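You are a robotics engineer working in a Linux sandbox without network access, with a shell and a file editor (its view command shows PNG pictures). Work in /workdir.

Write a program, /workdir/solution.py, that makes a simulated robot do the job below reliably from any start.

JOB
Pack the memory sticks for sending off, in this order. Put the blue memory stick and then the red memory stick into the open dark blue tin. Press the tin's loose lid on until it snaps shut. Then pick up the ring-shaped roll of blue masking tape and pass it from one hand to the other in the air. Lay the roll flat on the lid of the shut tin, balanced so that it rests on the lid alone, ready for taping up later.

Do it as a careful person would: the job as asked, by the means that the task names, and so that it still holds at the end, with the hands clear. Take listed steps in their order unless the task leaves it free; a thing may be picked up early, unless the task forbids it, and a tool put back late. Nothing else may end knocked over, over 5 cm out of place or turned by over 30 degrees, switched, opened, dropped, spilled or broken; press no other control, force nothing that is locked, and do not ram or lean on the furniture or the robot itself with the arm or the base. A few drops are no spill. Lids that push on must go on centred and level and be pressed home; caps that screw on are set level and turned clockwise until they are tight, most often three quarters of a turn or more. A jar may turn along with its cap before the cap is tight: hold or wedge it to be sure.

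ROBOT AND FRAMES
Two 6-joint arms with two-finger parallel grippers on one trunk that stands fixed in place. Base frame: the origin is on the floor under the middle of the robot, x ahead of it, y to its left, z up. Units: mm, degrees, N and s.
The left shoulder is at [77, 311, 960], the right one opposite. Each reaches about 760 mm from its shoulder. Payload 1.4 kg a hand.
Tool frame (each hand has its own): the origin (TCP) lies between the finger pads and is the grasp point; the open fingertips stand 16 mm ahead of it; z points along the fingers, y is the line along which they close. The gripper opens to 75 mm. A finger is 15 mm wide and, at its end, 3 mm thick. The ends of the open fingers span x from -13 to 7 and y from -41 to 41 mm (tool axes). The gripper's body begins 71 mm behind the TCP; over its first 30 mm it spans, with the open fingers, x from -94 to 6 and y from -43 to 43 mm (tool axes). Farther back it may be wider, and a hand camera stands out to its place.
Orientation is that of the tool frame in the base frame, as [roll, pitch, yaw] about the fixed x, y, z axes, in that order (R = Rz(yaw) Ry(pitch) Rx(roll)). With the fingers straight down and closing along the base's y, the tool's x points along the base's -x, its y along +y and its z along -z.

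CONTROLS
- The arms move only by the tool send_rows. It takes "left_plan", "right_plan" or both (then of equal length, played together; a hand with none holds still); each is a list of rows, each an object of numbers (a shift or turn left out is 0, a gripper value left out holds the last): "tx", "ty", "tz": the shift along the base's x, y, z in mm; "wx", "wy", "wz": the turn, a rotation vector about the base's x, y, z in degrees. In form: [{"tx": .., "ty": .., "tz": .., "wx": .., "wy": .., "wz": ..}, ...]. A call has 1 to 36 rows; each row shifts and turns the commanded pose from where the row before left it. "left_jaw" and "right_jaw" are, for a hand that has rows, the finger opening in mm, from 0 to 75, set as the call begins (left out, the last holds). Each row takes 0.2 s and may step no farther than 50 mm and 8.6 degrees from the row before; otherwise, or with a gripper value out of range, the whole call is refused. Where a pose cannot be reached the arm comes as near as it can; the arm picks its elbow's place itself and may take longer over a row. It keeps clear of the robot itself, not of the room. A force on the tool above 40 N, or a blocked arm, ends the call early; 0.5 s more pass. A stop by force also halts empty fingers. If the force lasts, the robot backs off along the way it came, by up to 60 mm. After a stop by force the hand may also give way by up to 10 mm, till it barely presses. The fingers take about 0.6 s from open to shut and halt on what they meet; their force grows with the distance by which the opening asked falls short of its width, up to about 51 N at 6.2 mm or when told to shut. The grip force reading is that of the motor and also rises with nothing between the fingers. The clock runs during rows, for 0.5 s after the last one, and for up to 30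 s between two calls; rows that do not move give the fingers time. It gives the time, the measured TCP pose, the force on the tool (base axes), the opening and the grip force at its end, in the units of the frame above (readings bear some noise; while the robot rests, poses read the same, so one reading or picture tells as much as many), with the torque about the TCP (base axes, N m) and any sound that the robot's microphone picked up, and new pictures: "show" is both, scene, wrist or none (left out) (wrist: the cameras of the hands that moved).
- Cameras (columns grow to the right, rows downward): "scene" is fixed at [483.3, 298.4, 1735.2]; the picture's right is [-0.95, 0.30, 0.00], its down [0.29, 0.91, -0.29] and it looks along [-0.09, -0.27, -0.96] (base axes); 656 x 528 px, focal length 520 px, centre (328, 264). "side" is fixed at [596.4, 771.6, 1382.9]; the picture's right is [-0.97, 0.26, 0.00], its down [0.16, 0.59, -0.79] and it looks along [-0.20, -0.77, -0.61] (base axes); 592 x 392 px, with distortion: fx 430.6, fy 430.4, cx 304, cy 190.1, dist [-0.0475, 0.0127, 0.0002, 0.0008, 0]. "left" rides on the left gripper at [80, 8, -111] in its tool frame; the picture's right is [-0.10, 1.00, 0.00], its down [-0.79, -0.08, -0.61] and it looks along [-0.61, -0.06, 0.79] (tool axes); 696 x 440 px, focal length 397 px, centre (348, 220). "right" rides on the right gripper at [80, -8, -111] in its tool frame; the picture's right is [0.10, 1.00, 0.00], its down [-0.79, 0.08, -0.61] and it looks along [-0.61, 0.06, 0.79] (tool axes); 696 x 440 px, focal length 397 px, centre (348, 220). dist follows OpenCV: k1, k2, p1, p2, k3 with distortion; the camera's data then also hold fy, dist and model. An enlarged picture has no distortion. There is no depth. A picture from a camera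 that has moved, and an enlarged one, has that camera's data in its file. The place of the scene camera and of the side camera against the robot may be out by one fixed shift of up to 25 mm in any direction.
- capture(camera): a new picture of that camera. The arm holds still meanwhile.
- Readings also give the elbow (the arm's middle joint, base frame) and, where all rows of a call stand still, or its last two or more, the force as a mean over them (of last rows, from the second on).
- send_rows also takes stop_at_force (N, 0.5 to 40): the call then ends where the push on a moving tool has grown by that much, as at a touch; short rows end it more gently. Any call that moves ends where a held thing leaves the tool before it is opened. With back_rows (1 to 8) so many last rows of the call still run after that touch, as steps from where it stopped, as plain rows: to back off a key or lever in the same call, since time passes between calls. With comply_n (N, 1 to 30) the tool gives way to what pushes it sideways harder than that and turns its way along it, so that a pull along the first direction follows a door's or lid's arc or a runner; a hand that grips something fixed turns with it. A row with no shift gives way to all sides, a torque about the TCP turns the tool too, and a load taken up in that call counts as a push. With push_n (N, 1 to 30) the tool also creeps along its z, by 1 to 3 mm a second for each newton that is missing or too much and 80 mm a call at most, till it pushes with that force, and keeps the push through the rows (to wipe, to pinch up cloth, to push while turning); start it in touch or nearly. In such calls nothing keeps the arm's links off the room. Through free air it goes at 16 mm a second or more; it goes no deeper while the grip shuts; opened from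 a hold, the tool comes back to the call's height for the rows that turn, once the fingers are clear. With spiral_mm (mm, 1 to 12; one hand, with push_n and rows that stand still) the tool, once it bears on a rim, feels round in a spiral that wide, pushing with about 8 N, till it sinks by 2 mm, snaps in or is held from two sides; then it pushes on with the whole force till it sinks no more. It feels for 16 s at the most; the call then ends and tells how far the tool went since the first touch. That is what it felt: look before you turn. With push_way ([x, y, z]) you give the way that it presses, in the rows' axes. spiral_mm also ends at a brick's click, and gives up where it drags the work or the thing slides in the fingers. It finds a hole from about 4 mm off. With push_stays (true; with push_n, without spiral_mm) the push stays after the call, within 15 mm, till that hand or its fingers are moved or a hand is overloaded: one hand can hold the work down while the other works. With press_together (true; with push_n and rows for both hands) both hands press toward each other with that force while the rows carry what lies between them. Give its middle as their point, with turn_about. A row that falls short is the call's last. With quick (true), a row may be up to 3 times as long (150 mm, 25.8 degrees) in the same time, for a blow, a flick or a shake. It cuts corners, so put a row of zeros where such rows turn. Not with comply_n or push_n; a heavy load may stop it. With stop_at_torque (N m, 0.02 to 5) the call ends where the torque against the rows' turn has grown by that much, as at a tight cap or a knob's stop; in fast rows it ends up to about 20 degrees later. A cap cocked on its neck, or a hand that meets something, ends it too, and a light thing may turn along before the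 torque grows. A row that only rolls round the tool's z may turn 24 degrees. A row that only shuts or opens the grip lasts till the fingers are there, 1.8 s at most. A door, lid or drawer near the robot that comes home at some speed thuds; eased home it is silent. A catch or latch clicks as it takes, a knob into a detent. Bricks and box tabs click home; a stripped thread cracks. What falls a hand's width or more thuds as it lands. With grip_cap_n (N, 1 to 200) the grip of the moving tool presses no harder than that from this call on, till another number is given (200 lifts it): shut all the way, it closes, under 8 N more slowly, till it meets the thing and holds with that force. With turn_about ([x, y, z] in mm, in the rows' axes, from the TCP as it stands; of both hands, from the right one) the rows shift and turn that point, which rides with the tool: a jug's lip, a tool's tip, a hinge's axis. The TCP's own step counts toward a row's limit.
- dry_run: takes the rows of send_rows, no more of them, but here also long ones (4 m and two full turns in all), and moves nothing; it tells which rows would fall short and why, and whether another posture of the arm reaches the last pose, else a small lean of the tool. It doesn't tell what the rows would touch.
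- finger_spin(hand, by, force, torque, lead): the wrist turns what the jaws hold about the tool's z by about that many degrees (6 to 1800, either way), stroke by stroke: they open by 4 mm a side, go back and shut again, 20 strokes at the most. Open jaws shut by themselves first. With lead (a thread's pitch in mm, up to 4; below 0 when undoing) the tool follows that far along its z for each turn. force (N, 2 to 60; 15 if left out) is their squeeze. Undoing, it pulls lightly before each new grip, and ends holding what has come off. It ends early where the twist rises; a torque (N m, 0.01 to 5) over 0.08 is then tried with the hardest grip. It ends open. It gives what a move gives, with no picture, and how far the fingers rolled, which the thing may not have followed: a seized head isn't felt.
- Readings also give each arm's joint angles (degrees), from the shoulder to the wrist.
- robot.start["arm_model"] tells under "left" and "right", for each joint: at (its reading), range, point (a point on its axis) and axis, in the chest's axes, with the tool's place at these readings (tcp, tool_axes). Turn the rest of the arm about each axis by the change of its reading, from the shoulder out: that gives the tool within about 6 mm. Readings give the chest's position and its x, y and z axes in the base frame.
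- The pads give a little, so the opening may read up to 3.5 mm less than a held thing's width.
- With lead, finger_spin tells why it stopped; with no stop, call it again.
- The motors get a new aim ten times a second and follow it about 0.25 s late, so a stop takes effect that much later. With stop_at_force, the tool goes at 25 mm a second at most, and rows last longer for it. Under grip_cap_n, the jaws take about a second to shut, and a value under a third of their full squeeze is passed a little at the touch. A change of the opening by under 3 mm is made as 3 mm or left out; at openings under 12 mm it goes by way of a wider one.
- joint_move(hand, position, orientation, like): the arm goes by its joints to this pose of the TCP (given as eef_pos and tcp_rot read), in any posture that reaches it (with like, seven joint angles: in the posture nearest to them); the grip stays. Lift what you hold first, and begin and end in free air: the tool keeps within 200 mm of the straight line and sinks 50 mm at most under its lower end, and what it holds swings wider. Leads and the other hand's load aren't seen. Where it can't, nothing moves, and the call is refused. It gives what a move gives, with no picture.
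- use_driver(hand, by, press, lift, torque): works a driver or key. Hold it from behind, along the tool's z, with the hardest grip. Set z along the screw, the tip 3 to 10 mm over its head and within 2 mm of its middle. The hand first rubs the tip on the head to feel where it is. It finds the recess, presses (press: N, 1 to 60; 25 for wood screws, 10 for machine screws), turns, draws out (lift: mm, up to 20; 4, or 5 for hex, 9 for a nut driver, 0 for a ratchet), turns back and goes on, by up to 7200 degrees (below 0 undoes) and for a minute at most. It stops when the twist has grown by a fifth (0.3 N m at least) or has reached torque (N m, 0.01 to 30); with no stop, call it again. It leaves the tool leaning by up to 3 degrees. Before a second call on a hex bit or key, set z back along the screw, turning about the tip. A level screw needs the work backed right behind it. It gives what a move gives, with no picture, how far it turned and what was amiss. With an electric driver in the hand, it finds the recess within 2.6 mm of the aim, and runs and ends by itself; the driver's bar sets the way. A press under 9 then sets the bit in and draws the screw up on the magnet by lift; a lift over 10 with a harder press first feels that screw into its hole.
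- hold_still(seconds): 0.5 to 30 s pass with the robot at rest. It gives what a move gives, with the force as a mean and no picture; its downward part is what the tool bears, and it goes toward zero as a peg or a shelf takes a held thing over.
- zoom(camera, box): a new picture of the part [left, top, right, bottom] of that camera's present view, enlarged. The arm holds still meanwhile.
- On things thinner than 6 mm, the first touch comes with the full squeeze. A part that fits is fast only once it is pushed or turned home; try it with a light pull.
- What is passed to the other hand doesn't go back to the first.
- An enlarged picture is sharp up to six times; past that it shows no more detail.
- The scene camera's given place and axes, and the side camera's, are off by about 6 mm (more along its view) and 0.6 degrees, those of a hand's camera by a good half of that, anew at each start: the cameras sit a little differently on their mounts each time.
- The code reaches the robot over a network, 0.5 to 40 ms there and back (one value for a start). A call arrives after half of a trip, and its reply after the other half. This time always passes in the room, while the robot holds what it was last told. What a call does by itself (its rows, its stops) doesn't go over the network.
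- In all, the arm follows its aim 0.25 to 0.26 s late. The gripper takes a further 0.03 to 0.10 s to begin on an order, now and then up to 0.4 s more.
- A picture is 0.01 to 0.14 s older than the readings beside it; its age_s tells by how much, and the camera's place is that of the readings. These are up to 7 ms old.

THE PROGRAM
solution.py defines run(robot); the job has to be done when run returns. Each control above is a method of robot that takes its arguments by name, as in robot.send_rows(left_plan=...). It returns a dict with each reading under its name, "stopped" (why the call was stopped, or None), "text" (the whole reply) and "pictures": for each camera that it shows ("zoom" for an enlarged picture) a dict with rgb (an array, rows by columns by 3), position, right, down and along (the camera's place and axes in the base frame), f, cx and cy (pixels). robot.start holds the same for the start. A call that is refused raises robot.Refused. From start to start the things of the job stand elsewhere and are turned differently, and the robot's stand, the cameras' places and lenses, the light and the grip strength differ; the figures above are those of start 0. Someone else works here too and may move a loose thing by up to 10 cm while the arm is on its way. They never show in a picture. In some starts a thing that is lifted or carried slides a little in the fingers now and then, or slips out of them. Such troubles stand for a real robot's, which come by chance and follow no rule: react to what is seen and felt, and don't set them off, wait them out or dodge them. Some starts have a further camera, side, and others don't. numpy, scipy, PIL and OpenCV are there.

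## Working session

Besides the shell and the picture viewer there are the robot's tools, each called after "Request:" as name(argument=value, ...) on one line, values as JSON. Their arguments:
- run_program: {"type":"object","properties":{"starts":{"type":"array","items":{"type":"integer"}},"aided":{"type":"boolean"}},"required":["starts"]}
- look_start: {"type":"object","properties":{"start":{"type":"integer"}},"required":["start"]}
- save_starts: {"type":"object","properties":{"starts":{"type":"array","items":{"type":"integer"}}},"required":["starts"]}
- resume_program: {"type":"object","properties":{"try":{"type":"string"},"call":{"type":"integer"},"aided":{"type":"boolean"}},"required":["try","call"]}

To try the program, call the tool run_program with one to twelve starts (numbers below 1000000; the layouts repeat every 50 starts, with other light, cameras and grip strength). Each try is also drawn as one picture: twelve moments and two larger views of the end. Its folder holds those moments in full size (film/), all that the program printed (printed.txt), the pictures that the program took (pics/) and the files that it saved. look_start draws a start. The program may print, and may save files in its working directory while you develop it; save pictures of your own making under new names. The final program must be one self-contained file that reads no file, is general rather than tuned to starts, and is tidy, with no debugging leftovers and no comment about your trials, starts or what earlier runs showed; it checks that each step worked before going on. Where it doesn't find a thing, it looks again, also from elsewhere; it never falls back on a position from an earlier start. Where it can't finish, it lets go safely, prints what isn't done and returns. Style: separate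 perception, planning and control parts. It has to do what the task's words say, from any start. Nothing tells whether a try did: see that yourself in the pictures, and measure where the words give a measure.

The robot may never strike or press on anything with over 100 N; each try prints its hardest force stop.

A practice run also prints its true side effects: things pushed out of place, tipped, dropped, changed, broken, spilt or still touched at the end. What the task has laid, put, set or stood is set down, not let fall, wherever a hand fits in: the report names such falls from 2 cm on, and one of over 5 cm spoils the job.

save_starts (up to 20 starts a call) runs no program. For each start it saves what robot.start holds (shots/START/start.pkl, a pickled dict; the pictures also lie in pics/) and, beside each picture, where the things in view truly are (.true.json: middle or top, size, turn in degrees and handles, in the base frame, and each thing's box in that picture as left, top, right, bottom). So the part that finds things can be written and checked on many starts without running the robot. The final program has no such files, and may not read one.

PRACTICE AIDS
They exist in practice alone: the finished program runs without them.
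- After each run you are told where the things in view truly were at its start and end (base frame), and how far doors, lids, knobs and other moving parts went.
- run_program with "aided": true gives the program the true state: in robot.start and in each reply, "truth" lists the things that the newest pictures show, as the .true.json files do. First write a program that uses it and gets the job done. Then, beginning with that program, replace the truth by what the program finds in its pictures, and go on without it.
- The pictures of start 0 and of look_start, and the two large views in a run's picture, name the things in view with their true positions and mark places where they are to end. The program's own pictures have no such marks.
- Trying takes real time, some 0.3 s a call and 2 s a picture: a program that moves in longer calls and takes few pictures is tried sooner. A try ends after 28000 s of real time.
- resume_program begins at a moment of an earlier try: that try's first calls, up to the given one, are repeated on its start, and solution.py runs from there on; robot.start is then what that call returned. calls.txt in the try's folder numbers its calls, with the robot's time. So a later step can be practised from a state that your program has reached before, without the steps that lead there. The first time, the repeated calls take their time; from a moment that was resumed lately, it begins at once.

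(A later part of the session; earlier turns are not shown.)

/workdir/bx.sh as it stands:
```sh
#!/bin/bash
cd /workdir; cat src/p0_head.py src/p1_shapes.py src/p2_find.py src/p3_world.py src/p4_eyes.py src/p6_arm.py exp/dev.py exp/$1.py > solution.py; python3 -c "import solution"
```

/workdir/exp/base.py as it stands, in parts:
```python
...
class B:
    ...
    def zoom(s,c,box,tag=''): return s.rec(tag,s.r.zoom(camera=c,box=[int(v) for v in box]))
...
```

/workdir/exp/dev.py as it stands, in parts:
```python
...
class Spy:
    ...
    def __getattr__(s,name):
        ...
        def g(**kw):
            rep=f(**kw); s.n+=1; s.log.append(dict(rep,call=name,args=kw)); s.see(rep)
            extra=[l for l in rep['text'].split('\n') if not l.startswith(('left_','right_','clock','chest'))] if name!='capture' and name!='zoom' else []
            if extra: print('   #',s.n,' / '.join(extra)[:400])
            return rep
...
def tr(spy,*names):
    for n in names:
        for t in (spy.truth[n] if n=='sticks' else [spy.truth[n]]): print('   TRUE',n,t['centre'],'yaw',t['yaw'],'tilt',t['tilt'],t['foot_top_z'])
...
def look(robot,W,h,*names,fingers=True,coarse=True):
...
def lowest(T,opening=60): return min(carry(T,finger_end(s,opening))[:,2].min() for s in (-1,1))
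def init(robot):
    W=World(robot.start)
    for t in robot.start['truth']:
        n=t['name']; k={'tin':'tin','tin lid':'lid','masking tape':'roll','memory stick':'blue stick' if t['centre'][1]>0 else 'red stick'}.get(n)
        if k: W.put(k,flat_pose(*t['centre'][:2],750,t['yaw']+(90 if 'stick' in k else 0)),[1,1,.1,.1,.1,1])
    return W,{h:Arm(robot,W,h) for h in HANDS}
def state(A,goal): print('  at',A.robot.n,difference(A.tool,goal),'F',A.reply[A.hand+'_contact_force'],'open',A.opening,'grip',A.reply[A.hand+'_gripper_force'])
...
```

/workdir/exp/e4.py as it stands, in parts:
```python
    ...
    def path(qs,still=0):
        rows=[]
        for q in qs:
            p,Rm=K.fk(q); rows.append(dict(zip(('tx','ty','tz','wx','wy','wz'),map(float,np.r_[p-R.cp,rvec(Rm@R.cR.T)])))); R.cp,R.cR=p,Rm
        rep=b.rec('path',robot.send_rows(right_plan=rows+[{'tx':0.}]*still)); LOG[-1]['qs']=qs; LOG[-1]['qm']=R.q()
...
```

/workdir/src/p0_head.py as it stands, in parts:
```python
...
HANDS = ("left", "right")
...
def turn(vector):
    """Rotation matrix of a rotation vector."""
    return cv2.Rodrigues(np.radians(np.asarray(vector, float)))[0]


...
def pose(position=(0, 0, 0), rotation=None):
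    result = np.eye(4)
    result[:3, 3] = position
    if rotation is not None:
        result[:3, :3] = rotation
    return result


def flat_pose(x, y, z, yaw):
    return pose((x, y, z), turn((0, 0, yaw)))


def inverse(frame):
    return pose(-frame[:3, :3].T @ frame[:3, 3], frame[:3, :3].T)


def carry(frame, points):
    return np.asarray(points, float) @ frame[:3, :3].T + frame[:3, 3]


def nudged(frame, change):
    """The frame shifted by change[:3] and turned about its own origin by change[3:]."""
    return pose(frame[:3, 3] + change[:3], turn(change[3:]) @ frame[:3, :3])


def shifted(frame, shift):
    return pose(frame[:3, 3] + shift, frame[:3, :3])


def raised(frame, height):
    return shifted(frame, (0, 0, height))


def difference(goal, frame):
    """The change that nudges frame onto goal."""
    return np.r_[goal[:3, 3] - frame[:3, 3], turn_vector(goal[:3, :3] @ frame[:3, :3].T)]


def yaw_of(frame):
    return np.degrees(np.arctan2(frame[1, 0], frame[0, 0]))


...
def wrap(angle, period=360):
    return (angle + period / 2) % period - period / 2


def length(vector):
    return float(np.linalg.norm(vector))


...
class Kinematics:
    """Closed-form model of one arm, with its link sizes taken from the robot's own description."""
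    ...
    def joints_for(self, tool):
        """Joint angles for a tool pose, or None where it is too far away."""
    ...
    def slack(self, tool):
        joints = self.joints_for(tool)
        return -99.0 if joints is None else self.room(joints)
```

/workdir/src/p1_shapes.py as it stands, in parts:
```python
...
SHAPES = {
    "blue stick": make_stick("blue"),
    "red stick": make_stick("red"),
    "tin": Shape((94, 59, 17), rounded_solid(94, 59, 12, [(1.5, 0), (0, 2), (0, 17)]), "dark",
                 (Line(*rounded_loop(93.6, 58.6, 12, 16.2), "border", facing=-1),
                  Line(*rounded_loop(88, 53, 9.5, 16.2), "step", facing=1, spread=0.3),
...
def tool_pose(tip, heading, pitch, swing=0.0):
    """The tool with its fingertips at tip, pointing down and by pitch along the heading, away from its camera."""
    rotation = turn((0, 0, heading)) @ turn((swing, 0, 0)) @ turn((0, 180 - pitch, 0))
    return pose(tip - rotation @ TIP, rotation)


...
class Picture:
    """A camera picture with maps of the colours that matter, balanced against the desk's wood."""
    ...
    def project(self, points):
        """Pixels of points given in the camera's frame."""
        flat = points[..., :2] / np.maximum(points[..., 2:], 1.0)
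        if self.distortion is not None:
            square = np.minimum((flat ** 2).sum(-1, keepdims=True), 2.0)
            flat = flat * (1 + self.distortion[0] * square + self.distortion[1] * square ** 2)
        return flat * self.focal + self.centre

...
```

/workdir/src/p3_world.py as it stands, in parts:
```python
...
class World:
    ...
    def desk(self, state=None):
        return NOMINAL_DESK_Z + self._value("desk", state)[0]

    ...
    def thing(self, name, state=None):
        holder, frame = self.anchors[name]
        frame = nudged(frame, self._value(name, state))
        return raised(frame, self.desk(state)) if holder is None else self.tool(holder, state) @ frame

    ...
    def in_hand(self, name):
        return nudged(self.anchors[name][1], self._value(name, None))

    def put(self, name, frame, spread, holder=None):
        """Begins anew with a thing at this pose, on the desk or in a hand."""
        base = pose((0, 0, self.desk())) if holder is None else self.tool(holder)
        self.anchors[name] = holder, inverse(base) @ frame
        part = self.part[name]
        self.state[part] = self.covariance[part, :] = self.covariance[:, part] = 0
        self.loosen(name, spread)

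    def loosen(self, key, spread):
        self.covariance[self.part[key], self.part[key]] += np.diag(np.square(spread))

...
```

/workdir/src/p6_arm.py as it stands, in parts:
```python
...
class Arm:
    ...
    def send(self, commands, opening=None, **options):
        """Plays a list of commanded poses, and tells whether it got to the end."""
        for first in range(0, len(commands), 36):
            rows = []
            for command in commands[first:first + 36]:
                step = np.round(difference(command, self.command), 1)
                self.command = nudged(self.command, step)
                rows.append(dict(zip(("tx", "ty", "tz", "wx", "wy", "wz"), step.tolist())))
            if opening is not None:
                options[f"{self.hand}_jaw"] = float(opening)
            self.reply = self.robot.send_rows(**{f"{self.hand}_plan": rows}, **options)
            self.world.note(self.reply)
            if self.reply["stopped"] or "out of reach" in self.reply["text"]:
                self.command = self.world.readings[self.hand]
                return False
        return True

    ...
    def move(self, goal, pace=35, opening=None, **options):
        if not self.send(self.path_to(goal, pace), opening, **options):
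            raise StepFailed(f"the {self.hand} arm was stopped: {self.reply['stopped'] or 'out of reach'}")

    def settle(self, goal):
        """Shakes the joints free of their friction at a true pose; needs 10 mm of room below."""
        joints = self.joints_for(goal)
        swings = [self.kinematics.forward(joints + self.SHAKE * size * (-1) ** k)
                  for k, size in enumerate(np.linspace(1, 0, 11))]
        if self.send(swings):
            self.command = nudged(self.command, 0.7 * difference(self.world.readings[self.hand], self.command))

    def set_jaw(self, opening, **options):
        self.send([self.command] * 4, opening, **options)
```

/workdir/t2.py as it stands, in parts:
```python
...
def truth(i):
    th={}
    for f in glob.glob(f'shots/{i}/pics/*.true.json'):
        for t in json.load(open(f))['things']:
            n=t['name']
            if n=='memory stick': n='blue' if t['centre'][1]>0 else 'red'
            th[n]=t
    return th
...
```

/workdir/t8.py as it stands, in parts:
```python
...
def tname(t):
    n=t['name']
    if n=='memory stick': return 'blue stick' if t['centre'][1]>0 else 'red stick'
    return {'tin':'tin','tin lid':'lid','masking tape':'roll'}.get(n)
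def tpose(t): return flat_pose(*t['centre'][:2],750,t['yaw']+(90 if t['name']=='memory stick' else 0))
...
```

```bash
cd /workdir; python3 - <<'E'
s=open('src/p6_arm.py').read()
old=s[s.index('        for first in range(0, len(commands), 36):'):s.index('            if opening is not None:')]
new='''        steps = []
        for command in commands:
            way = difference(command, self.command)
            for left in range(int(max(length(way[:3]) / 48, length(way[3:]) / 8.3)) + 1, 0, -1):
                steps.append(np.round(difference(command, self.command) / left, 1))
                self.command = nudged(self.command, steps[-1])
        for first in range(0, len(steps), 36):
            rows = [dict(zip(("tx", "ty", "tz", "wx", "wy", "wz"), step.tolist())) for step in steps[first:first + 36]]
'''
s=s.replace(old,new)
open('src/p6_arm.py','w').write(s)
s=open('exp/dev.py').read()
s=s.replace("('left_','right_','clock','chest')","('left_','right_','clock','chest','left joints','right joints')")
open('exp/dev.py','w').write(s)
E
cat > exp/e6.py <<'E'
def hover(robot,W,A,goal,hgt,*names,**kw):
    A.move(raised(goal(),hgt))
    for k in range(4):
        A.settle(raised(goal(),hgt)); look(robot,W,A.hand,*names,**kw)
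        if length(difference(A.tool,raised(goal(),hgt))[:2])<1.2: break
def experiment(robot):
    W,arms=init(robot); A=arms['right']; h='right'; pitch=15
    mode=int(robot.start['pictures']['scene']['f']*10)%3
    mode={(466,-1):0}.get(tuple(int(v) for v in robot.truth['tin']['centre'][:2]),1 if robot.truth['tin']['centre'][1]<-50 else 2); print('mode',mode)
    def tg():
        T=W.thing('tin'); return tool_pose(T[:3,3]+[0,0,5],wrap(yaw_of(T)-35,180)+35,20)
    A.move(raised(tg(),80)); look(robot,W,h,'tin'); hover(robot,W,A,tg,25,'tin'); A.move(tg(),pace=10); A.set_jaw(0,grip_cap_n=15); state(A,tg())
    W.put('tin',W.thing('tin'),[2,3,2,2,2,3],h); A.move(raised(A.tool,25),pace=15); look(robot,W,h,'tin',fingers=False)
    b=W.thing('blue stick'); spot=flat_pose(b[0,3]-70,b[1,3]-170,W.desk(),yaw_of(W.thing('tin'))+wrap(25-yaw_of(W.thing('tin')),180))
    G=spot@inverse(W.in_hand('tin')); A.move(raised(G,25),pace=20); A.move(raised(G,-3),pace=8); A.set_jaw(75)
    W.put('tin',spot,W.ROUGH); A.move(raised(G,60)); look(robot,W,h,'tin'); tr(robot,'tin')
    def grasp():
        L=W.thing('lid'); T=tool_pose(L[:3,3],wrap(yaw_of(L),180),pitch); return raised(T,L[2,3]-lowest(T)-(3 if first else 1))
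    first=True
    for off in (6,4.5,3,2,0):
        A.move(raised(grasp(),60),opening=75); look(robot,W,h,'lid',coarse=first); hover(robot,W,A,grasp,18,'lid',coarse=first)
        A.move(grasp(),pace=8); A.set_jaw(0,grip_cap_n=20); state(A,grasp()); first=False
        W.put('lid',W.thing('lid'),[2,3,2,2,2,3],h); A.move(raised(A.tool,35),pace=15); look(robot,W,h,'lid',fingers=False); W.loosen('tin',[2,2,0,0,0,2])
        def place():
            T=W.thing('tin'); y=wrap(yaw_of(T)-35,180)+35
            return flat_pose(*T[:2,3],T[2,3]+18,y)@flat_pose(off*(mode==0),off*(mode==1),0,2*off*(mode==2))@inverse(W.in_hand('lid'))
        G=place(); A.move(shifted(G,G[:3,1]*-85+[0,0,20])); look(robot,W,h,'lid','tin',fingers=False)
        hover(robot,W,A,place,14,'lid','tin',fingers=False,coarse=False)
        A.move(raised(place(),-3),pace=6); state(A,place()); G=A.tool
        A.set_jaw(75); W.put('lid',W.thing('lid'),[2,2,.5,1,1,3]); W.loosen('tin',[1,1,0,0,0,1]); A.move(raised(G,50),pace=15); look(robot,W,h,'lid','tin',coarse=False); print('OFFSET',off); tr(robot,'lid','tin')
        L=W.thing('lid'); T=tool_pose(L[:3,3],yaw_of(G)+180,5); T=raised(T,L[2,3]+3-lowest(T))
        A.move(raised(T,15),opening=0); A.settle(raised(T,15)); A.move(T,pace=6)
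        A.send([A.command]*20,push_n=22,push_way=[0,0,-1]); state(A,T); snap='snap' in A.reply['text']
        A.send([A.command]*2); state(A,T)
        A.command=W.readings[h]; A.move(raised(T,50),pace=15); state(A,raised(T,50)); A.settle(raised(T,50)); state(A,raised(T,50)); A.set_jaw(75); W.loosen('lid',[2,2,1,1,1,3]); W.loosen('tin',[2,2,0,0,0,2]); look(robot,W,h,'lid','tin',coarse=False); tr(robot,'lid','tin')
        if snap: break
E
./bx.sh e6; python3 - <<'E'
import sys; sys.path.insert(0,'/workdir')
from t8 import *
for i in range(30):
    T={tname(t):tpose(t) for c in ('scene','side') for t in json.load(open(f'shots/{i}/pics/000_{c}.true.json'))['things'] if tname(t)}
    print(i,T['blue stick'][:2,3].astype(int),'tin',T['tin'][:2,3].astype(int),int(yaw_of(T['tin'])),'roll',T['roll'][:2,3].astype(int),end=' | ' if i%2==0 else '\n')
E
```

```text
0 [500  98] tin [466  -1] 84 roll [566 278] | 1 [550  98] tin [584 -80] -105 roll [455 167]
2 [500  98] tin [505 -59] 42 roll [447 235] | 3 [500 148] tin [503 -34] 48 roll [440 331]
4 [550  98] tin [475 -27] 77 roll [616 254] | 5 [500 148] tin [501 -54] 157 roll [415 338]
6 [500  48] tin [ 427 -104] -58 roll [515 201] | 7 [450  98] tin [385 -93] -99 roll [507 247]
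8 [450  98] tin [492 -19] 95 roll [508 298] | 9 [500  48] tin [ 391 -154] 47 roll [540 186]
10 [550  48] tin [ 506 -108] -105 roll [599 216] | 11 [500  98] tin [489  -4] 11 roll [432 243]
12 [450 148] tin [483  41] -75 roll [526 321] | 13 [500  48] tin [ 524 -139] 2 roll [530 243]
14 [450  98] tin [478  16] -1 roll [364 289] | 15 [500  98] tin [471   3] 88 roll [468 253]
16 [500  48] tin [ 500 -127] -58 roll [468 219] | 17 [550  98] tin [606 -75] 70 roll [614 335]
18 [550 148] tin [562  57] 162 roll [568 340] | 19 [450  98] tin [356  19] -167 roll [465 327]
20 [450 148] tin [463 -35] 54 roll [395 327] | 21 [500  98] tin [452 -34] 119 roll [487 265]
22 [500  98] tin [397   2] -141 roll [423 316] | 23 [500 148] tin [462  23] -2 roll [478 359]
24 [500  98] tin [493 -33] 163 roll [515 337] | 25 [500  98] tin [541 -39] 116 roll [420 268]
26 [450  48] tin [ 355 -107] -70 roll [362 176] | 27 [500 148] tin [507  41] 119 roll [471 339]
28 [500  48] tin [504 -89] 28 roll [429 223] | 29 [450 148] tin [398 -65] -176 roll [348 156]
```

Request:
run_program(starts=[0,2,15], aided=true)

```text
start 0: the program ran to its end; ended at 186 s after 113 calls; force stops 0; side effects: none; picture: runs/008_start0/film.png
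truly, at the start (base frame, mm): memory stick middle [500.0, 98.0, 754.0], turned 0.0 degrees; tin middle [466.0, -1.0, 758.0], turned 84.0 degrees; memory stick middle [510.0, -262.0, 754.0], turned 0.0 degrees; masking tape middle [566.0, 278.0, 762.0], turned -128.0 degrees; tin lid middle [510.0, -180.0, 751.0], turned 0.0 degrees; memory card middle [670.0, 467.0, 772.0], turned -90.0 degrees; memory card middle [670.0, 501.0, 772.0], turned -90.0 degrees; memory card middle [670.0, 433.0, 772.0], turned -90.0 degrees
truly, at the end (base frame, mm): memory stick middle [500.0, 98.0, 754.0], turned 0.0 degrees; tin middle [421.0, -99.0, 758.0], turned 25.0 degrees; memory stick middle [510.0, -262.0, 754.0], turned 0.0 degrees; masking tape middle [566.0, 278.0, 762.0], turned -128.0 degrees; tin lid middle [421.0, -99.0, 769.0], turned 23.0 degrees; patch lead plug middle [685.0, 0.0, 756.0], turned -112.0 degrees; patch lead plug middle [685.0, 110.0, 756.0], turned 112.0 degrees; patch lead middle [724.0, 57.0, 753.0]; top pedestal drawer middle [623.0, -120.0, 503.0], slid to 0.0 (shut 0.0, open 455.0); microfibre cloth middle [786.0, -284.0, 753.0], its own corners [[616.0, -450.0, 753.0], [940.0, -452.0, 753.0], [948.0, -129.0, 754.0], [625.0, -127.0, 753.0]], 100% lying open; recorder level wheel middle [720.0, 216.0, 771.0], turned to 135.0 degrees (shut 0.0, open 270.0); memory card middle [670.0, 467.0, 772.0], turned -90.0 degrees; memory card middle [670.0, 501.0, 772.0], turned -90.0 degrees; memory card middle [670.0, 433.0, 772.0], turned -90.0 degrees
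truly, parts that move: recorder level wheel turns from 0 (shut) to 270 (open) degrees: 135 at the start, 135 to 135 on the way, 135 at the end; field recorder stop key slides from 0 (shut) to 2 (open) mm: -0 at the start, -0 to -0 on the way, -0 at the end; field recorder record key slides from 0 (shut) to 2 (open) mm: -0 at the start, -0 to -0 on the way, -0 at the end; top pedestal drawer slides from 0 (shut) to 455 (open) mm: 0 at the start, 0 to 0 on the way, 0 at the end; recorder power switch slides from 0 (shut) to 8 (open) mm: 0 at the start, 0 to 0 on the way, 0 at the end; middle pedestal drawer slides from 0 (shut) to 455 (open) mm: 0 at the start, 0 to 0 on the way, 0 at the end

start 2: the program ran to its end; ended at 297 s after 176 calls; force stops 1, the hardest at 40 N; side effects: none; picture: runs/008_start2/film.png
truly, at the start (base frame, mm): memory stick middle [500.0, 98.0, 754.0], turned 0.0 degrees; tin middle [505.0, -59.0, 758.0], turned 42.0 degrees; memory stick middle [510.0, -262.0, 754.0], turned 0.0 degrees; masking tape middle [447.0, 235.0, 762.0], turned -131.0 degrees; tin lid middle [510.0, -180.0, 751.0], turned 0.0 degrees; patch lead plug middle [685.0, 0.0, 756.0], turned -112.0 degrees; memory card middle [670.0, 433.0, 772.0], turned -90.0 degrees; memory card middle [670.0, 399.0, 772.0], turned -90.0 degrees; card rack middle [670.0, 450.0, 759.0], turned -90.0 degrees
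truly, at the end (base frame, mm): memory stick middle [500.0, 98.0, 754.0], turned 0.0 degrees; tin middle [487.0, -92.0, 758.0], turned 26.0 degrees; memory stick middle [510.0, -262.0, 754.0], turned 0.0 degrees; masking tape middle [447.0, 235.0, 762.0], turned -131.0 degrees; tin lid middle [493.0, -91.0, 768.0], turned 27.0 degrees; patch lead plug middle [685.0, 0.0, 756.0], turned -112.0 degrees; patch lead plug middle [685.0, 110.0, 756.0], turned 112.0 degrees; patch lead middle [724.0, 57.0, 753.0]; top pedestal drawer middle [623.0, -120.0, 503.0], slid to 0.0 (shut 0.0, open 455.0); recorder level wheel middle [720.0, 216.0, 771.0], turned to 135.0 degrees (shut 0.0, open 270.0); field recorder stop key middle [700.0, 246.0, 790.0], slid to -0.0 (shut 0.0, open 2.0); field recorder record key middle [700.0, 278.0, 790.0], slid to -0.0 (shut 0.0, open 2.0); microfibre cloth middle [786.0, -284.0, 753.0], its own corners [[616.0, -450.0, 753.0], [940.0, -452.0, 753.0], [948.0, -129.0, 754.0], [625.0, -127.0, 753.0]], 100% lying open; field recorder middle [768.0, 280.0, 769.0], turned -90.0 degrees; recorder power switch middle [702.0, 322.0, 792.0], slid to 0.0 (shut 0.0, open 8.0); memory card middle [670.0, 433.0, 772.0], turned -90.0 degrees
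truly, parts that move: recorder level wheel turns from 0 (shut) to 270 (open) degrees: 135 at the start, 135 to 135 on the way, 135 at the end; top pedestal drawer slides from 0 (shut) to 455 (open) mm: 0 at the start, 0 to 0 on the way, 0 at the end; field recorder stop key slides from 0 (shut) to 2 (open) mm: -0 at the start, -0 to -0 on the way, -0 at the end; field recorder record key slides from 0 (shut) to 2 (open) mm: -0 at the start, -0 to -0 on the way, -0 at the end; recorder power switch slides from 0 (shut) to 8 (open) mm: 0 at the start, 0 to 0 on the way, 0 at the end; middle pedestal drawer slides from 0 (shut) to 455 (open) mm: 0 at the start, 0 to 0 on the way, 0 at the end

start 15: the program ran to its end; ended at 85 s after 51 calls; force stops 0; side effects: travel tin/cap is still touched; picture: runs/008_start15/film.png
truly, at the start (base frame, mm): memory stick middle [500.0, 98.0, 754.0], turned 0.0 degrees; tin middle [471.0, 3.0, 758.0], turned 88.0 degrees; memory stick middle [510.0, -262.0, 754.0], turned 0.0 degrees; masking tape middle [468.0, 253.0, 762.0], turned 156.0 degrees; tin lid middle [510.0, -180.0, 751.0], turned 0.0 degrees; patch lead plug middle [685.0, 0.0, 756.0], turned -112.0 degrees; memory card middle [670.0, 467.0, 772.0], turned -90.0 degrees; memory card middle [670.0, 433.0, 772.0], turned -90.0 degrees; memory card middle [670.0, 501.0, 772.0], turned -90.0 degrees; memory card middle [670.0, 399.0, 772.0], turned -90.0 degrees; card rack middle [670.0, 450.0, 759.0], turned -90.0 degrees
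truly, at the end (base frame, mm): memory stick middle [500.0, 98.0, 754.0], turned 0.0 degrees; tin middle [408.0, -44.0, 758.0], turned 22.0 degrees; memory stick middle [510.0, -262.0, 754.0], turned 0.0 degrees; masking tape middle [468.0, 253.0, 762.0], turned 156.0 degrees; tin lid middle [408.0, -44.0, 769.0], turned 36.0 degrees; patch lead plug middle [685.0, 0.0, 756.0], turned -112.0 degrees; patch lead plug middle [685.0, 110.0, 756.0], turned 112.0 degrees; patch lead middle [724.0, 57.0, 753.0]; top pedestal drawer middle [623.0, -120.0, 503.0], slid to 0.0 (shut 0.0, open 455.0); recorder level wheel middle [720.0, 216.0, 771.0], turned to 135.0 degrees (shut 0.0, open 270.0); microfibre cloth middle [786.0, -284.0, 753.0], its own corners [[616.0, -450.0, 753.0], [940.0, -452.0, 753.0], [948.0, -129.0, 754.0], [625.0, -127.0, 753.0]], 100% lying open; field recorder stop key middle [700.0, 246.0, 790.0], slid to -0.0 (shut 0.0, open 2.0); memory card middle [670.0, 467.0, 772.0], turned -90.0 degrees; memory card middle [670.0, 433.0, 772.0], turned -90.0 degrees; memory card middle [670.0, 501.0, 772.0], turned -90.0 degrees; memory card middle [670.0, 399.0, 772.0], turned -90.0 degrees
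truly, parts that move: recorder level wheel turns from 0 (shut) to 270 (open) degrees: 135 at the start, 135 to 135 on the way, 135 at the end; field recorder stop key slides from 0 (shut) to 2 (open) mm: -0 at the start, -0 to -0 on the way, -0 at the end; field recorder record key slides from 0 (shut) to 2 (open) mm: -0 at the start, -0 to -0 on the way, -0 at the end; top pedestal drawer slides from 0 (shut) to 455 (open) mm: 0 at the start, 0 to 0 on the way, 0 at the end; recorder power switch slides from 0 (shut) to 8 (open) mm: 0 at the start, 0 to 0 on the way, 0 at the end; middle pedestal drawer slides from 0 (shut) to 455 (open) mm: 0 at the start, 0 to 0 on the way, 0 at the end
```

```bash
cd /workdir; for s in 0 2 15; do echo == $s; grep -E "mode|OFFSET|TRUE|#|Error|Failed|Refused" runs/008_start$s/out.txt | cut -c1-260 | sed 's/   TRUE//' | awk '{printf "%s%s",$0,(/ lid \[/?" |":"\n")}'; done; sed -n '/OFFSET 6/,+14p' runs/008_start0/out.txt | grep -v TRUE | cut -c1-200
```

```text
== 0
mode 0
 tin [419.0, -113.0, 758.0] yaw 25.0 tilt 0 [750.0, 767.0]
OFFSET 6
 lid [425.0, -110.0, 768.0] yaw 25.0 tilt 0 [767.0, 770.0] | tin [419.0, -113.0, 758.0] yaw 25.0 tilt 0 [750.0, 767.0]
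 lid [418.0, -90.0, 768.0] yaw 24.0 tilt 0 [767.0, 770.0] | tin [412.0, -96.0, 758.0] yaw 25.0 tilt 0 [750.0, 767.0]
OFFSET 4.5
 lid [426.0, -99.0, 768.0] yaw 24.0 tilt 0 [767.0, 770.0] | tin [420.0, -105.0, 758.0] yaw 25.0 tilt 0 [750.0, 767.0]
 lid [429.0, -97.0, 768.0] yaw 24.0 tilt 0 [767.0, 770.0] | tin [421.0, -104.0, 758.0] yaw 25.0 tilt 0 [750.0, 767.0]
OFFSET 3
 lid [419.0, -100.0, 770.0] yaw 23.0 tilt 0 [768.0, 771.0] | tin [419.0, -99.0, 758.0] yaw 25.0 tilt 0 [750.0, 767.0]
   # 108 heard: snap
 lid [421.0, -99.0, 769.0] yaw 23.0 tilt 0 [767.0, 770.0] | tin [421.0, -99.0, 758.0] yaw 25.0 tilt 0 [750.0, 767.0]
== 2
mode 1
 tin [447.0, -34.0, 758.0] yaw 26.0 tilt 0 [750.0, 767.0]
OFFSET 6
 lid [449.0, -32.0, 768.0] yaw 26.0 tilt 0 [767.0, 770.0] | tin [450.0, -38.0, 758.0] yaw 26.0 tilt 0 [750.0, 767.0]
 lid [437.0, 2.0, 768.0] yaw 25.0 tilt 0 [767.0, 770.0] | tin [436.0, -6.0, 758.0] yaw 25.0 tilt 0 [750.0, 767.0]
OFFSET 4.5
 lid [472.0, -46.0, 768.0] yaw 24.0 tilt 0 [767.0, 770.0] | tin [469.0, -54.0, 758.0] yaw 24.0 tilt 0 [750.0, 767.0]
 lid [488.0, -80.0, 768.0] yaw 26.0 tilt 0 [767.0, 770.0] | tin [482.0, -81.0, 758.0] yaw 24.0 tilt 0 [750.0, 767.0]
OFFSET 3
 lid [492.0, -87.0, 768.0] yaw 28.0 tilt 0 [767.0, 770.0] | tin [485.0, -89.0, 758.0] yaw 26.0 tilt 0 [750.0, 767.0]
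 lid [494.0, -92.0, 768.0] yaw 27.0 tilt 0 [767.0, 770.0] | tin [487.0, -92.0, 758.0] yaw 25.0 tilt 0 [750.0, 767.0]
OFFSET 2
 lid [494.0, -92.0, 768.0] yaw 27.0 tilt 0 [767.0, 770.0] | tin [487.0, -92.0, 758.0] yaw 25.0 tilt 0 [750.0, 767.0]
 lid [494.0, -92.0, 768.0] yaw 27.0 tilt 0 [767.0, 770.0] | tin [487.0, -92.0, 758.0] yaw 25.0 tilt 0 [750.0, 767.0]
OFFSET 0
 lid [493.0, -91.0, 768.0] yaw 27.0 tilt 0 [767.0, 770.0] | tin [487.0, -92.0, 758.0] yaw 26.0 tilt 0 [750.0, 767.0]
   # 176 stops so far: 1, the hardest at 40 N / stopped in row 2 (right hand): the force on the tool passed its limit at 40 N (the readings are from after the stop); the commanded pose is now the measured one
    raise StepFailed(f"the {self.hand} arm was stopped: {self.reply['stopped'] or 'out of reach'}")
<run_path>.StepFailed: the right arm was stopped: stopped in row 2 (right hand): the force on the tool passed its limit at 40 N (the readings are from after the stop); the commanded pose is now the measured one
== 15
mode 2
 tin [426.0, -71.0, 758.0] yaw 25.0 tilt 0 [750.0, 767.0]
OFFSET 6
 lid [425.0, -71.0, 768.0] yaw 37.0 tilt 0 [767.0, 770.0] | tin [424.0, -69.0, 758.0] yaw 23.0 tilt 0 [750.0, 767.0]
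   # 46 heard: snap
 lid [408.0, -44.0, 769.0] yaw 36.0 tilt 0 [767.0, 770.0] | tin [408.0, -44.0, 758.0] yaw 22.0 tilt 0 [750.0, 767.0]
OFFSET 6
  at 40 [ 0.6  0.2 -6.2  0.1 -0.1  0. ] F [-4.0, -2.2, 22.5] open 0.0 grip 9.9
  at 41 [ 1.   0.4 -6.3  0.1 -0.2  0. ] F [-5.2, -2.8, 23.1] open 0.0 grip 9.6
  at 42 [ -2.9  -1.4 -49.8  -0.2   0.6  -0. ] F [2.7, 1.2, -2.5] open 0.0 grip 9.8
  at 43 [ -3.8  -1.8 -51.   -0.5   0.7   0.2] F [1.7, 0.4, -1.3] open 0.0 grip 10.3
  look 45 right lid sc 1.00 sup 0.12/42 inn [-0.1 -0.5 -0.3  7.   5.   9.3] -> [ 424.3 -106.9  771.1] yaw 24.3 tilt [ 0.8 -0.5]
  look 45 right tin sc 1.00 sup 0.34/54 inn [-1.5  7.   5.2  0.9 -0.5 -0.6] -> [ 419.1 -110.1  753.8] yaw 24.2 tilt [-0.1 -0. ]
  look 47 right lid sc 1.00 sup 0.16/51 inn [ 1.6 -0.5 -0.4  1.8  0.9  0. ] -> [ 424.3 -106.9  771.1] yaw 24.3 tilt [ 0.8 -0.5]
  look 50 right lid sc 1.00 sup 0.12/43 inn [-8.4 -3.6  5.5  7.2  1.2  8.4] -> [ 424.3 -106.9  771.1] yaw 24.3 tilt [ 0.8 -0.5]
  look 52 right lid sc 1.00 sup 0.12/43 inn [-8.2 -7.  13.4  1.5  8.8  7.9] -> [ 424.3 -106.9  771.1] yaw 24.3 tilt [ 0.8 -0.5]
  at 54 [ 0.9  2.4  2.6  0.5 -0.4  0.3] F [0.3, 0.6, 4.0] open 0.0 grip 39.2
```

```bash
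cd /workdir
python3 - <<'E'
import pickle,numpy as np
np.set_printoptions(precision=0,suppress=True,linewidth=170)
A=[]
for i in range(30):
    s=pickle.load(open(f'shots/{i}/start.pkl','rb'))
    A.append(np.r_[s['left_eef_pos'],s['right_eef_pos'],s['pictures']['scene']['position'],s['pictures']['scene']['f'],s['pictures']['side']['position'],s['chest position']])
A=np.array(A); print(A.min(0));print(A.max(0)); print(A[:8])
L=pickle.load(open('runs/007_start0/log.pkl','rb')); d=L[47]; print({k:v for k,v in d.items() if not k.startswith(('left','right','truth','args','text'))})
p=L[31]['pictures']['zoom']; print({k:(v if k!='rgb' else v.shape) for k,v in p.items()},L[31]['args'],{k:(v if k!='rgb' else v.shape) for k,v in L[0]['pictures']['side'].items()})
E
```

```text
[ 249.  131.  956.  254. -218.  958.  266. -292. 1680.  489.  166. -786. 1298.   -0.   -0.  960.]
[ 354.  541. 1014.  355.  -62. 1026.  635.  585. 2077.  725. 1001. 1010. 2105.    0.    0.  960.]
[[ 266.  459.  958.  300. -147. 1006.  483.  298. 1735.  520.  596.  772. 1383.    0.    0.  960.]
 [ 277.  443.  956.  304. -138.  991.  303.  133. 1755.  631.  913.  -16. 1596.   -0.    0.  960.]
 [ 274.  448.  956.  308. -126.  959.  546.   -2. 1747.  704.  701.  720. 1878.   -0.   -0.  960.]
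 [ 350.  180.  959.  306. -130.  958.  512.  139. 1707.  598.  725. 1010. 2105.   -0.    0.  960.]
 [ 302.  142.  959.  312. -117.  959.  618.  -77. 1727.  661.  537.  660. 1426.    0.   -0.  960.]
 [ 346.  188.  958.  306. -131. 1009.  484.  203. 1711.  489.  908. -409. 1298.   -0.    0.  960.]
 [ 287.  426.  956.  337. -206.  980.  466.  378. 1706.  599.  656. -385. 1610.   -0.    0.  960.]
 [ 279.  443.  957.  306. -135. 1014.  592.  394. 2038.  725.  742.  665. 1368.    0.   -0.  960.]]
{'stopped': None, 'clock': 52.6, 'chest position': [-0.1, 0.1, 960.0], 'chest axes': [[1.0, 0.0, 0.0003], [0.0, 1.0, 0.0], [-0.0003, 0.0, 1.0]], 'heard': 'snap', 'pictures': {}, 'call': 'send_rows'}
{'position': array([ 596.,  772., 1383.]), 'right': array([-1.,  0.,  0.]), 'down': array([ 0.,  1., -1.]), 'along': array([-0., -1., -1.]), 'f': 987.7, 'cx': 247.3, 'cy': 208.1, 'age_s': 0.046, 'rgb': (393, 592, 3)} {'camera': 'side', 'box': [200, 100, 450, 270]} {'position': array([ 596.,  772., 1383.]), 'right': array([-1.,  0.,  0.]), 'down': array([ 0.,  1., -1.]), 'along': array([-0., -1., -1.]), 'f': 430.6, 'cx': 304.0, 'cy': 190.1, 'fy': 430.4, 'dist': array([-0.,  0.,  0.,  0.,  0.]), 'model': 'radial', 'age_s': 0.043, 'rgb': (392, 592, 3)}
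```

```bash
cd /workdir; python3 - <<'E'
import pickle,numpy as np,cv2
L=pickle.load(open('runs/007_start0/log.pkl','rb'))
ims=[cv2.resize(L[i]['pictures'][c]['rgb'],(580,367),interpolation=cv2.INTER_AREA) for i,c in ((9,'right'),(20,'right'),(30,'right'),(31,'zoom'))]
cv2.imwrite('pics/a.png',np.vstack([np.hstack(ims[:2]),np.hstack(ims[2:])])[...,::-1])
E
```

```text
(no output)
```

View /workdir/pics/a.png

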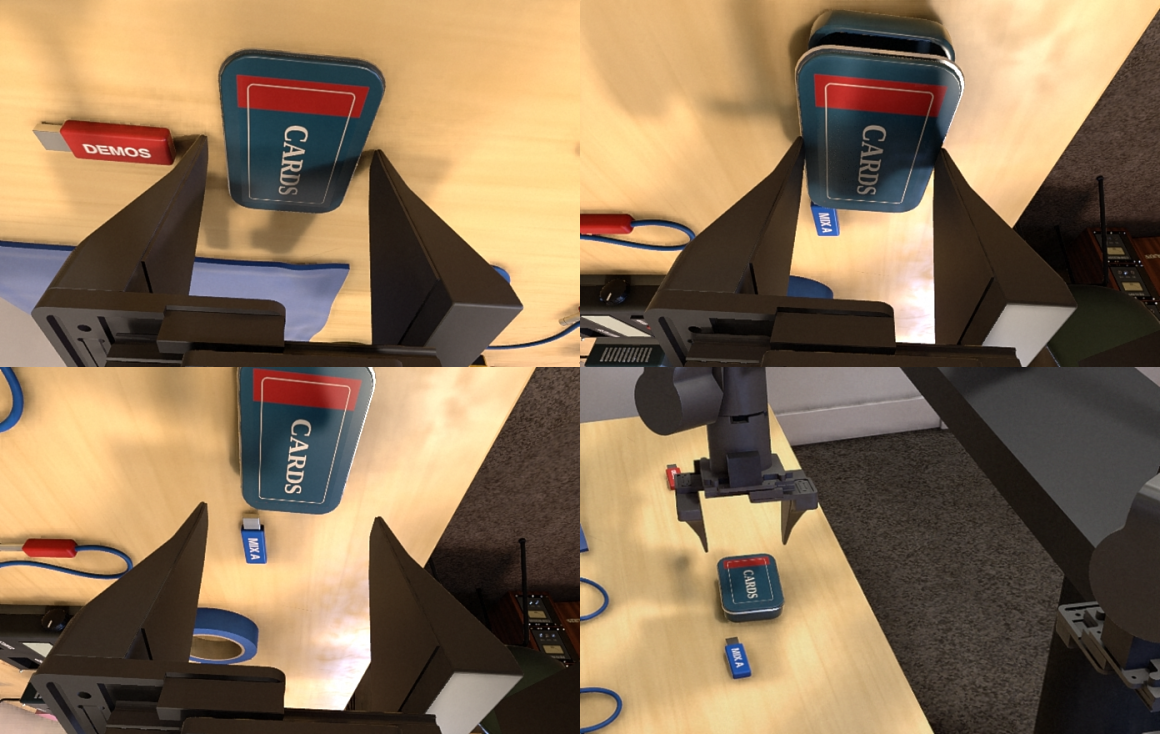

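```bash
cd /workdir; cat > t14.py <<'E'
from t8 import *
from scipy.spatial import cKDTree
s=pickle.load(open('shots/0/start.pkl','rb')); K={h:Kinematics(s['arm_model'][h],np.array(s['chest position'])) for h in HANDS}
def box(xr,yr,zr,d=12): 
    P=np.array(list(itertools.product(*[np.linspace(a,b,int((b-a)/d)+2) for a,b in (xr,yr,zr)])))
    return P[((P==P.min(0))|(P==P.max(0))).any(1)]
def cyl(x,r,z0,z1): return np.array([(x+r*np.cos(a),r*np.sin(a),z) for a in np.arange(0,6.28,.35) for z in np.arange(z0,z1,12)])
def grip(o,cy):
    F=[np.array([(x,sd*(o/2+t),z) for z in np.arange(-70,17,8) for x in np.linspace(6,-5-0.866*(16-z),4) for t in (2+0.25*(16-z),)]) for sd in(-1,1)]
    return np.vstack(F+[box((-94,6),(-45,45),(-101,-71)),cyl(-44,35,-210,-101),box((58,102),(cy-22,cy+22),(-138,-105))])
def ring(c,a,side,p):  # a: direction from centre to grip
    return tool_pose(np.array(c)+47*np.array([np.cos(np.radians(a)),np.sin(np.radians(a)),0]),a-90*side,p)
if __name__=='__main__':
  GL,GR=grip(40,8),grip(40,-8); c=(410,0,830); R=[]
  for s1,s2 in itertools.product((1,-1),repeat=2):
    for p1 in (-20,-10,0,10,20,30,40):
      tr_=cKDTree(carry(ring(c,0,s1,p1),GL))
      for p2 in (-20,-10,0,10,20,30,40):
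        for phi in range(60,301,15):
            d=tr_.query(carry(ring(c,phi,s2,p2),GR))[0].min()
            if d<24: continue
            best=(-99,0)
            for a in range(0,360,10):
                A,B=ring(c,a,s1,p1),ring(c,a+phi,s2,p2)
                wa,wb=carry(A,K['left'].wrist),carry(B,K['right'].wrist)
                m=min(K['left'].slack(A),K['right'].slack(B),(wa[1]-wb[1]-90)/3)
                best=max(best,(m,a))
            if best[0]>5: R.append((round(d),s1,s2,p1,p2,phi,round(best[0]),best[1]))
  R.sort(reverse=True); print('d s1 s2 p1 p2 phi slack a')
  for r in R[:45]: print(r)
E
time python3 t14.py
```

```text
d s1 s2 p1 p2 phi slack a
(30, 1, 1, -20, -20, 195, 6, 170)
(25, 1, -1, 40, -20, 165, 33, 50)
(25, 1, -1, -20, 40, 165, 31, 150)
real	0m1.765s
user	0m1.826s
sys	0m0.075s
```

```bash
cd /workdir; cat > t15.py <<'E'
from t14 import *
G=grip(40,0); RB=SHAPES['roll'].body[::6]
def gr(a,side,p): return ring((0,0,8),a,side,p)
FLIP=pose((0,0,25),turn((180,0,0)))
R=[]
for p in (20,30):
 for tau in (60,70,80,90):
  for psi in range(50,171,10):   # azimuth of top normal; ring +x points down the slope
    F=pose((430,0,0),turn((0,0,psi))@turn((0,tau,0))); F=shifted(F,-F[:3,2]*12.5); F=raised(F,800-carry(F,RB)[:,2].min())
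    opts={}
    for h,flip in (('left',np.eye(4)),('right',FLIP)):
        o=[]
        for a in range(0,360,15):
            for sd in (1,-1):
                T=F@flip@gr(a,sd,p); sl=K[h].slack(T); low=carry(T,G)[:,2].min()-750
                if sl>5 and low>50: o.append((min(sl,30),a if h=='left' else -a%360,sd,low,T))
        opts[h]=o
    best=None
    for A in opts['left']:
        for B in opts['right']:
            if abs(wrap(A[1]-B[1]))<75: continue
            m=min(A[0],B[0])+0.01*(A[0]+B[0])
            if best is None or m>best[0]: best=(m,A,B)
    if best:
        m,A,B=best; d=cKDTree(carry(A[4],G)).query(carry(B[4],G))[0].min()
        R.append((p,tau,round(m),psi,A[1:3],B[1:3],round(d),int(A[3]),int(B[3]),K['left'].joints_for(A[4]).astype(int),K['right'].joints_for(B[4]).astype(int)))
for p in (20,30):
  for tau in (60,70,80,90):
    for r in sorted([r for r in R if r[:2]==(p,tau)],key=lambda r:-r[2])[:4]: print(*r)
E
time python3 t15.py
```

```text
20 90 9 80 (135, 1) (210, 1) 16 65 77 [ 17  53  86  67  15 108] [ 19  41 129 -67  47 109]
20 90 9 100 (210, -1) (135, -1) 16 77 65 [ 19  41 129 -67  47 109] [ 17  53  86  67  15 108]
20 90 6 60 (240, -1) (165, -1) 16 55 92 [17 74 42 68 17 52] [  25   39  141  -82   36 -110]
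20 90 6 120 (165, 1) (240, 1) 16 92 55 [  25   39  141  -82   36 -110] [17 74 42 68 17 52]
30 80 17 100 (195, -1) (120, -1) 13 119 54 [ 25  29 136 -58  66  90] [16 55 85 66 18 92]
30 80 15 110 (195, -1) (105, -1) 17 119 50 [ 29  27 140 -61  80  95] [16 59 78 72 22 72]
30 80 6 120 (180, 1) (255, 1) 13 120 50 [  21   33  130  -51   22 -106] [17 81 31 79 19 61]
30 90 10 80 (120, 1) (210, 1) 17 73 88 [ 17  48  89  59  26 105] [ 22  35 135 -63  59 107]
30 90 10 100 (210, -1) (120, -1) 17 88 73 [ 22  35 134 -63  60 107] [ 17  48  89  59  26 105]
30 90 6 70 (90, 1) (210, 1) 28 67 88 [17 47 95 42 30 84] [ 26  33 140 -69  73 112]
30 90 6 110 (210, -1) (90, -1) 28 88 67 [ 26  33 140 -69  73 112] [17 47 95 42 30 84]
real	0m1.392s
user	0m1.318s
sys	0m0.121s
```

```bash
cd /workdir; cat > t15.py <<'E'
from t14 import *
G=grip(40,0); RB=SHAPES['roll'].body[::6]
def gr(a,side,p): return ring((0,0,8),a,side,p)
FLIP=pose((0,0,25),turn((180,0,0)))
R=[]
for x0 in (400,470,530):
 for p in (15,25,35):
  for tau in (70,80,90):
   for psi in range(60,141,10):   # azimuth of top normal; ring +x points down the slope
    F=pose((x0,0,0),turn((0,0,psi))@turn((0,tau,0))); F=shifted(F,-F[:3,2]*12.5); F=raised(F,805-carry(F,RB)[:,2].min())
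    opts={}
    for h,flip in (('left',np.eye(4)),('right',FLIP)):
        o=[]
        for a in range(0,360,15):
            for sd in (1,-1):
                T=F@flip@gr(a,sd,p); sl=K[h].slack(T); low=carry(T,G)[:,2].min()-750
                if sl>5 and low>45: o.append((min(sl,30),a if h=='left' else -a%360,sd,low,T))
        opts[h]=o
    C=[(min(A[0],B[0])+0.01*(A[0]+B[0]),A,B) for A in opts['left'] for B in opts['right'] if abs(wrap(A[1]-B[1]))>=60]
    C.sort(key=lambda c:-c[0])
    for m,A,B in C[:40]:
        d=cKDTree(carry(A[4],G)).query(carry(B[4],G))[0].min()
        if d<30: continue
        R.append((x0,p,tau,round(m),psi,A[1:3],B[1:3],round(d),int(A[3]),int(B[3]),K['left'].joints_for(A[4]).astype(int),K['right'].joints_for(B[4]).astype(int))); break
for r in sorted(R,key=lambda r:-r[3])[:30]: print(*r)
E
time python3 t15.py
```

```text
400 35 70 13 110 (15, 1) (255, 1) 38 48 45 [ 38  35 152 -72  95  92] [17 54 91 10 15 99]
470 35 70 13 110 (15, 1) (255, 1) 38 48 45 [ 30  38 138 -62  88  89] [14 69 57 37 14 90]
530 35 70 13 110 (15, 1) (240, 1) 41 48 48 [ 26  43 124 -53  84  87] [ 13  73  53  10  14 104]
530 35 80 13 100 (225, -1) (90, -1) 31 115 63 [ 19  40  99 -11  63 105] [14 57 77 36 25 99]
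400 35 70 12 120 (15, 1) (255, 1) 38 48 45 [ 45  34 151 -69 110 100] [18 69 58 63 14 63]
530 35 90 12 80 (75, 1) (210, 1) 31 60 98 [15 49 89 18 36 98] [ 18  42 111 -45  61 105]
530 35 90 12 100 (210, -1) (75, -1) 31 98 60 [ 18  42 111 -45  61 105] [15 49 89 18 36 98]
470 35 80 11 100 (225, -1) (90, -1) 31 115 63 [ 22  30 116 -20  66 107] [ 16  46 100  20  25 104]
470 35 90 11 80 (75, 1) (210, 1) 31 60 98 [ 17  39 109   5  37 102] [ 21  35 127 -54  64 107]
470 35 90 11 100 (210, -1) (75, -1) 31 98 60 [ 21  35 127 -54  64 107] [ 17  39 109   5  37 102]
530 35 80 11 90 (45, 1) (195, 1) 35 49 85 [ 19  42 112 -24  55  98] [ 16  54 109 -73  49 107]
400 35 90 10 80 (75, 1) (210, 1) 31 60 98 [ 21  30 129  -8  39 107] [ 26  28 143 -64  68 108]
400 35 90 10 100 (210, -1) (75, -1) 31 98 60 [ 26  28 143 -64  68 108] [ 21  30 129  -8  39 107]
530 35 70 10 90 (255, -1) (120, -1) 31 114 48 [ 18  59  51  46  59 104] [ 13  69  57  70  11 100]
530 35 80 10 80 (45, 1) (195, 1) 35 49 85 [ 16  46 103 -11  46  86] [ 19  51 116 -78  62 107]
470 35 70 9 120 (15, 1) (240, 1) 41 48 48 [ 36  38 139 -61 102  96] [15 74 47 45 11 73]
530 35 70 9 100 (240, -1) (105, -1) 31 120 45 [ 20  44  80  18  68 108] [13 75 46 79 14 82]
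530 35 80 9 60 (45, 1) (165, -1) 32 49 85 [13 59 71 30 34 56] [  15   55  106  -71   11 -109]
400 35 70 8 130 (15, 1) (240, 1) 41 48 48 [ 52  33 148 -61 125 109] [18 76 43 80 11 40]
470 35 70 8 90 (255, -1) (120, -1) 31 114 48 [ 20  43  80  32  60 107] [ 15  54  89  44  10 110]
470 35 70 8 100 (240, -1) (105, -1) 31 120 45 [ 23  33 100   9  69 110] [14 58 81 54 14 89]
530 35 70 8 120 (15, 1) (225, 1) 45 48 53 [ 31  42 126 -53  97  93] [13 75 50  1  9 99]
530 35 90 8 70 (75, 1) (210, 1) 31 60 98 [14 59 69 44 33 79] [ 21  40 117 -50  73 110]
530 35 90 8 110 (210, -1) (75, -1) 31 98 60 [ 21  40 117 -50  73 110] [14 59 69 44 33 79]
400 35 70 7 90 (15, 1) (135, -1) 32 48 53 [ 26  35 145 -64  66  78] [17 57 89 81  8 83]
400 35 80 7 100 (225, -1) (90, -1) 31 115 63 [ 26  20 133 -28  69 110] [ 19  35 122   2  26 111]
470 35 80 7 60 (45, 1) (165, -1) 32 49 85 [15 48 94 15 35 59] [  17   49  123  -81   14 -108]
470 35 90 7 70 (75, 1) (210, 1) 31 60 98 [16 47 94 29 34 83] [ 25  33 132 -59  77 111]
470 35 90 7 110 (210, -1) (75, -1) 31 98 60 [ 25  33 132 -58  77 111] [16 46 94 29 34 83]
530 35 80 6 70 (45, 1) (195, 1) 35 49 85 [14 51 89  6 39 72] [ 22  50 122 -82  76 107]
real	0m2.499s
user	0m2.646s
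sys	0m0.039s
```

```bash
cd /workdir; cat > exp/e7.py <<'E'
def experiment(robot):
    W,arms=init(robot); A=arms['right']
    def shot(c):
        p=robot.start['pictures'][c]; P=Picture(p); u=P.project(carry(inverse(P.pose),carry(A.tool,[-20,0,-90]))); r=75
        robot.zoom(camera=c,box=[int(u[0]-r*1.3),int(u[1]-r),int(u[0]+r*1.3),int(u[1]+r)])
    for hd,o in ((75,75),(75,20),(-15,20)):
        A.move(tool_pose(np.array([450,0,860.]),hd,0),opening=o); shot('side'); shot('scene')
    T=pose((500,0,930),turn((0,0,60))@turn((0,100,0))@turn((0,0,90))); print(A.kinematics.joints_for(T))
    A.move(T); shot('side'); shot('scene')
E
./bx.sh e7
```

```text
(no output)
```

Request:
run_program(starts=[0], aided=true)

```text
start 0: the program ran to its end; ended at 0 s after 0 calls; force stops 0; side effects: none; picture: runs/009_start0/film.png
truly, at the start (base frame, mm): memory stick middle [500.0, 98.0, 754.0], turned 0.0 degrees; tin middle [466.0, -1.0, 758.0], turned 84.0 degrees; memory stick middle [510.0, -262.0, 754.0], turned 0.0 degrees; masking tape middle [566.0, 278.0, 762.0], turned -128.0 degrees; tin lid middle [510.0, -180.0, 751.0], turned 0.0 degrees; memory card middle [670.0, 467.0, 772.0], turned -90.0 degrees; memory card middle [670.0, 501.0, 772.0], turned -90.0 degrees; memory card middle [670.0, 433.0, 772.0], turned -90.0 degrees
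truly, at the end (base frame, mm): memory stick middle [500.0, 98.0, 754.0], turned 0.0 degrees; tin middle [466.0, -1.0, 758.0], turned 84.0 degrees; memory stick middle [510.0, -262.0, 754.0], turned 0.0 degrees; masking tape middle [566.0, 278.0, 762.0], turned -128.0 degrees; tin lid middle [510.0, -180.0, 751.0], turned 0.0 degrees; memory card middle [670.0, 467.0, 772.0], turned -90.0 degrees; memory card middle [670.0, 501.0, 772.0], turned -90.0 degrees; memory card middle [670.0, 433.0, 772.0], turned -90.0 degrees
```

```bash
cd /workdir; tail -2 runs/009_start0/out.txt; sed -i 's/\[450,0,860.\]/[410,-20,860.]/' exp/e7.py; ./bx.sh e7
```

```text
    raise StepFailed(f"the {self.hand} arm cannot reach {np.round(goal[:3, 3])}")
<run_path>.StepFailed: the right arm cannot reach [450.   1. 876.]
```

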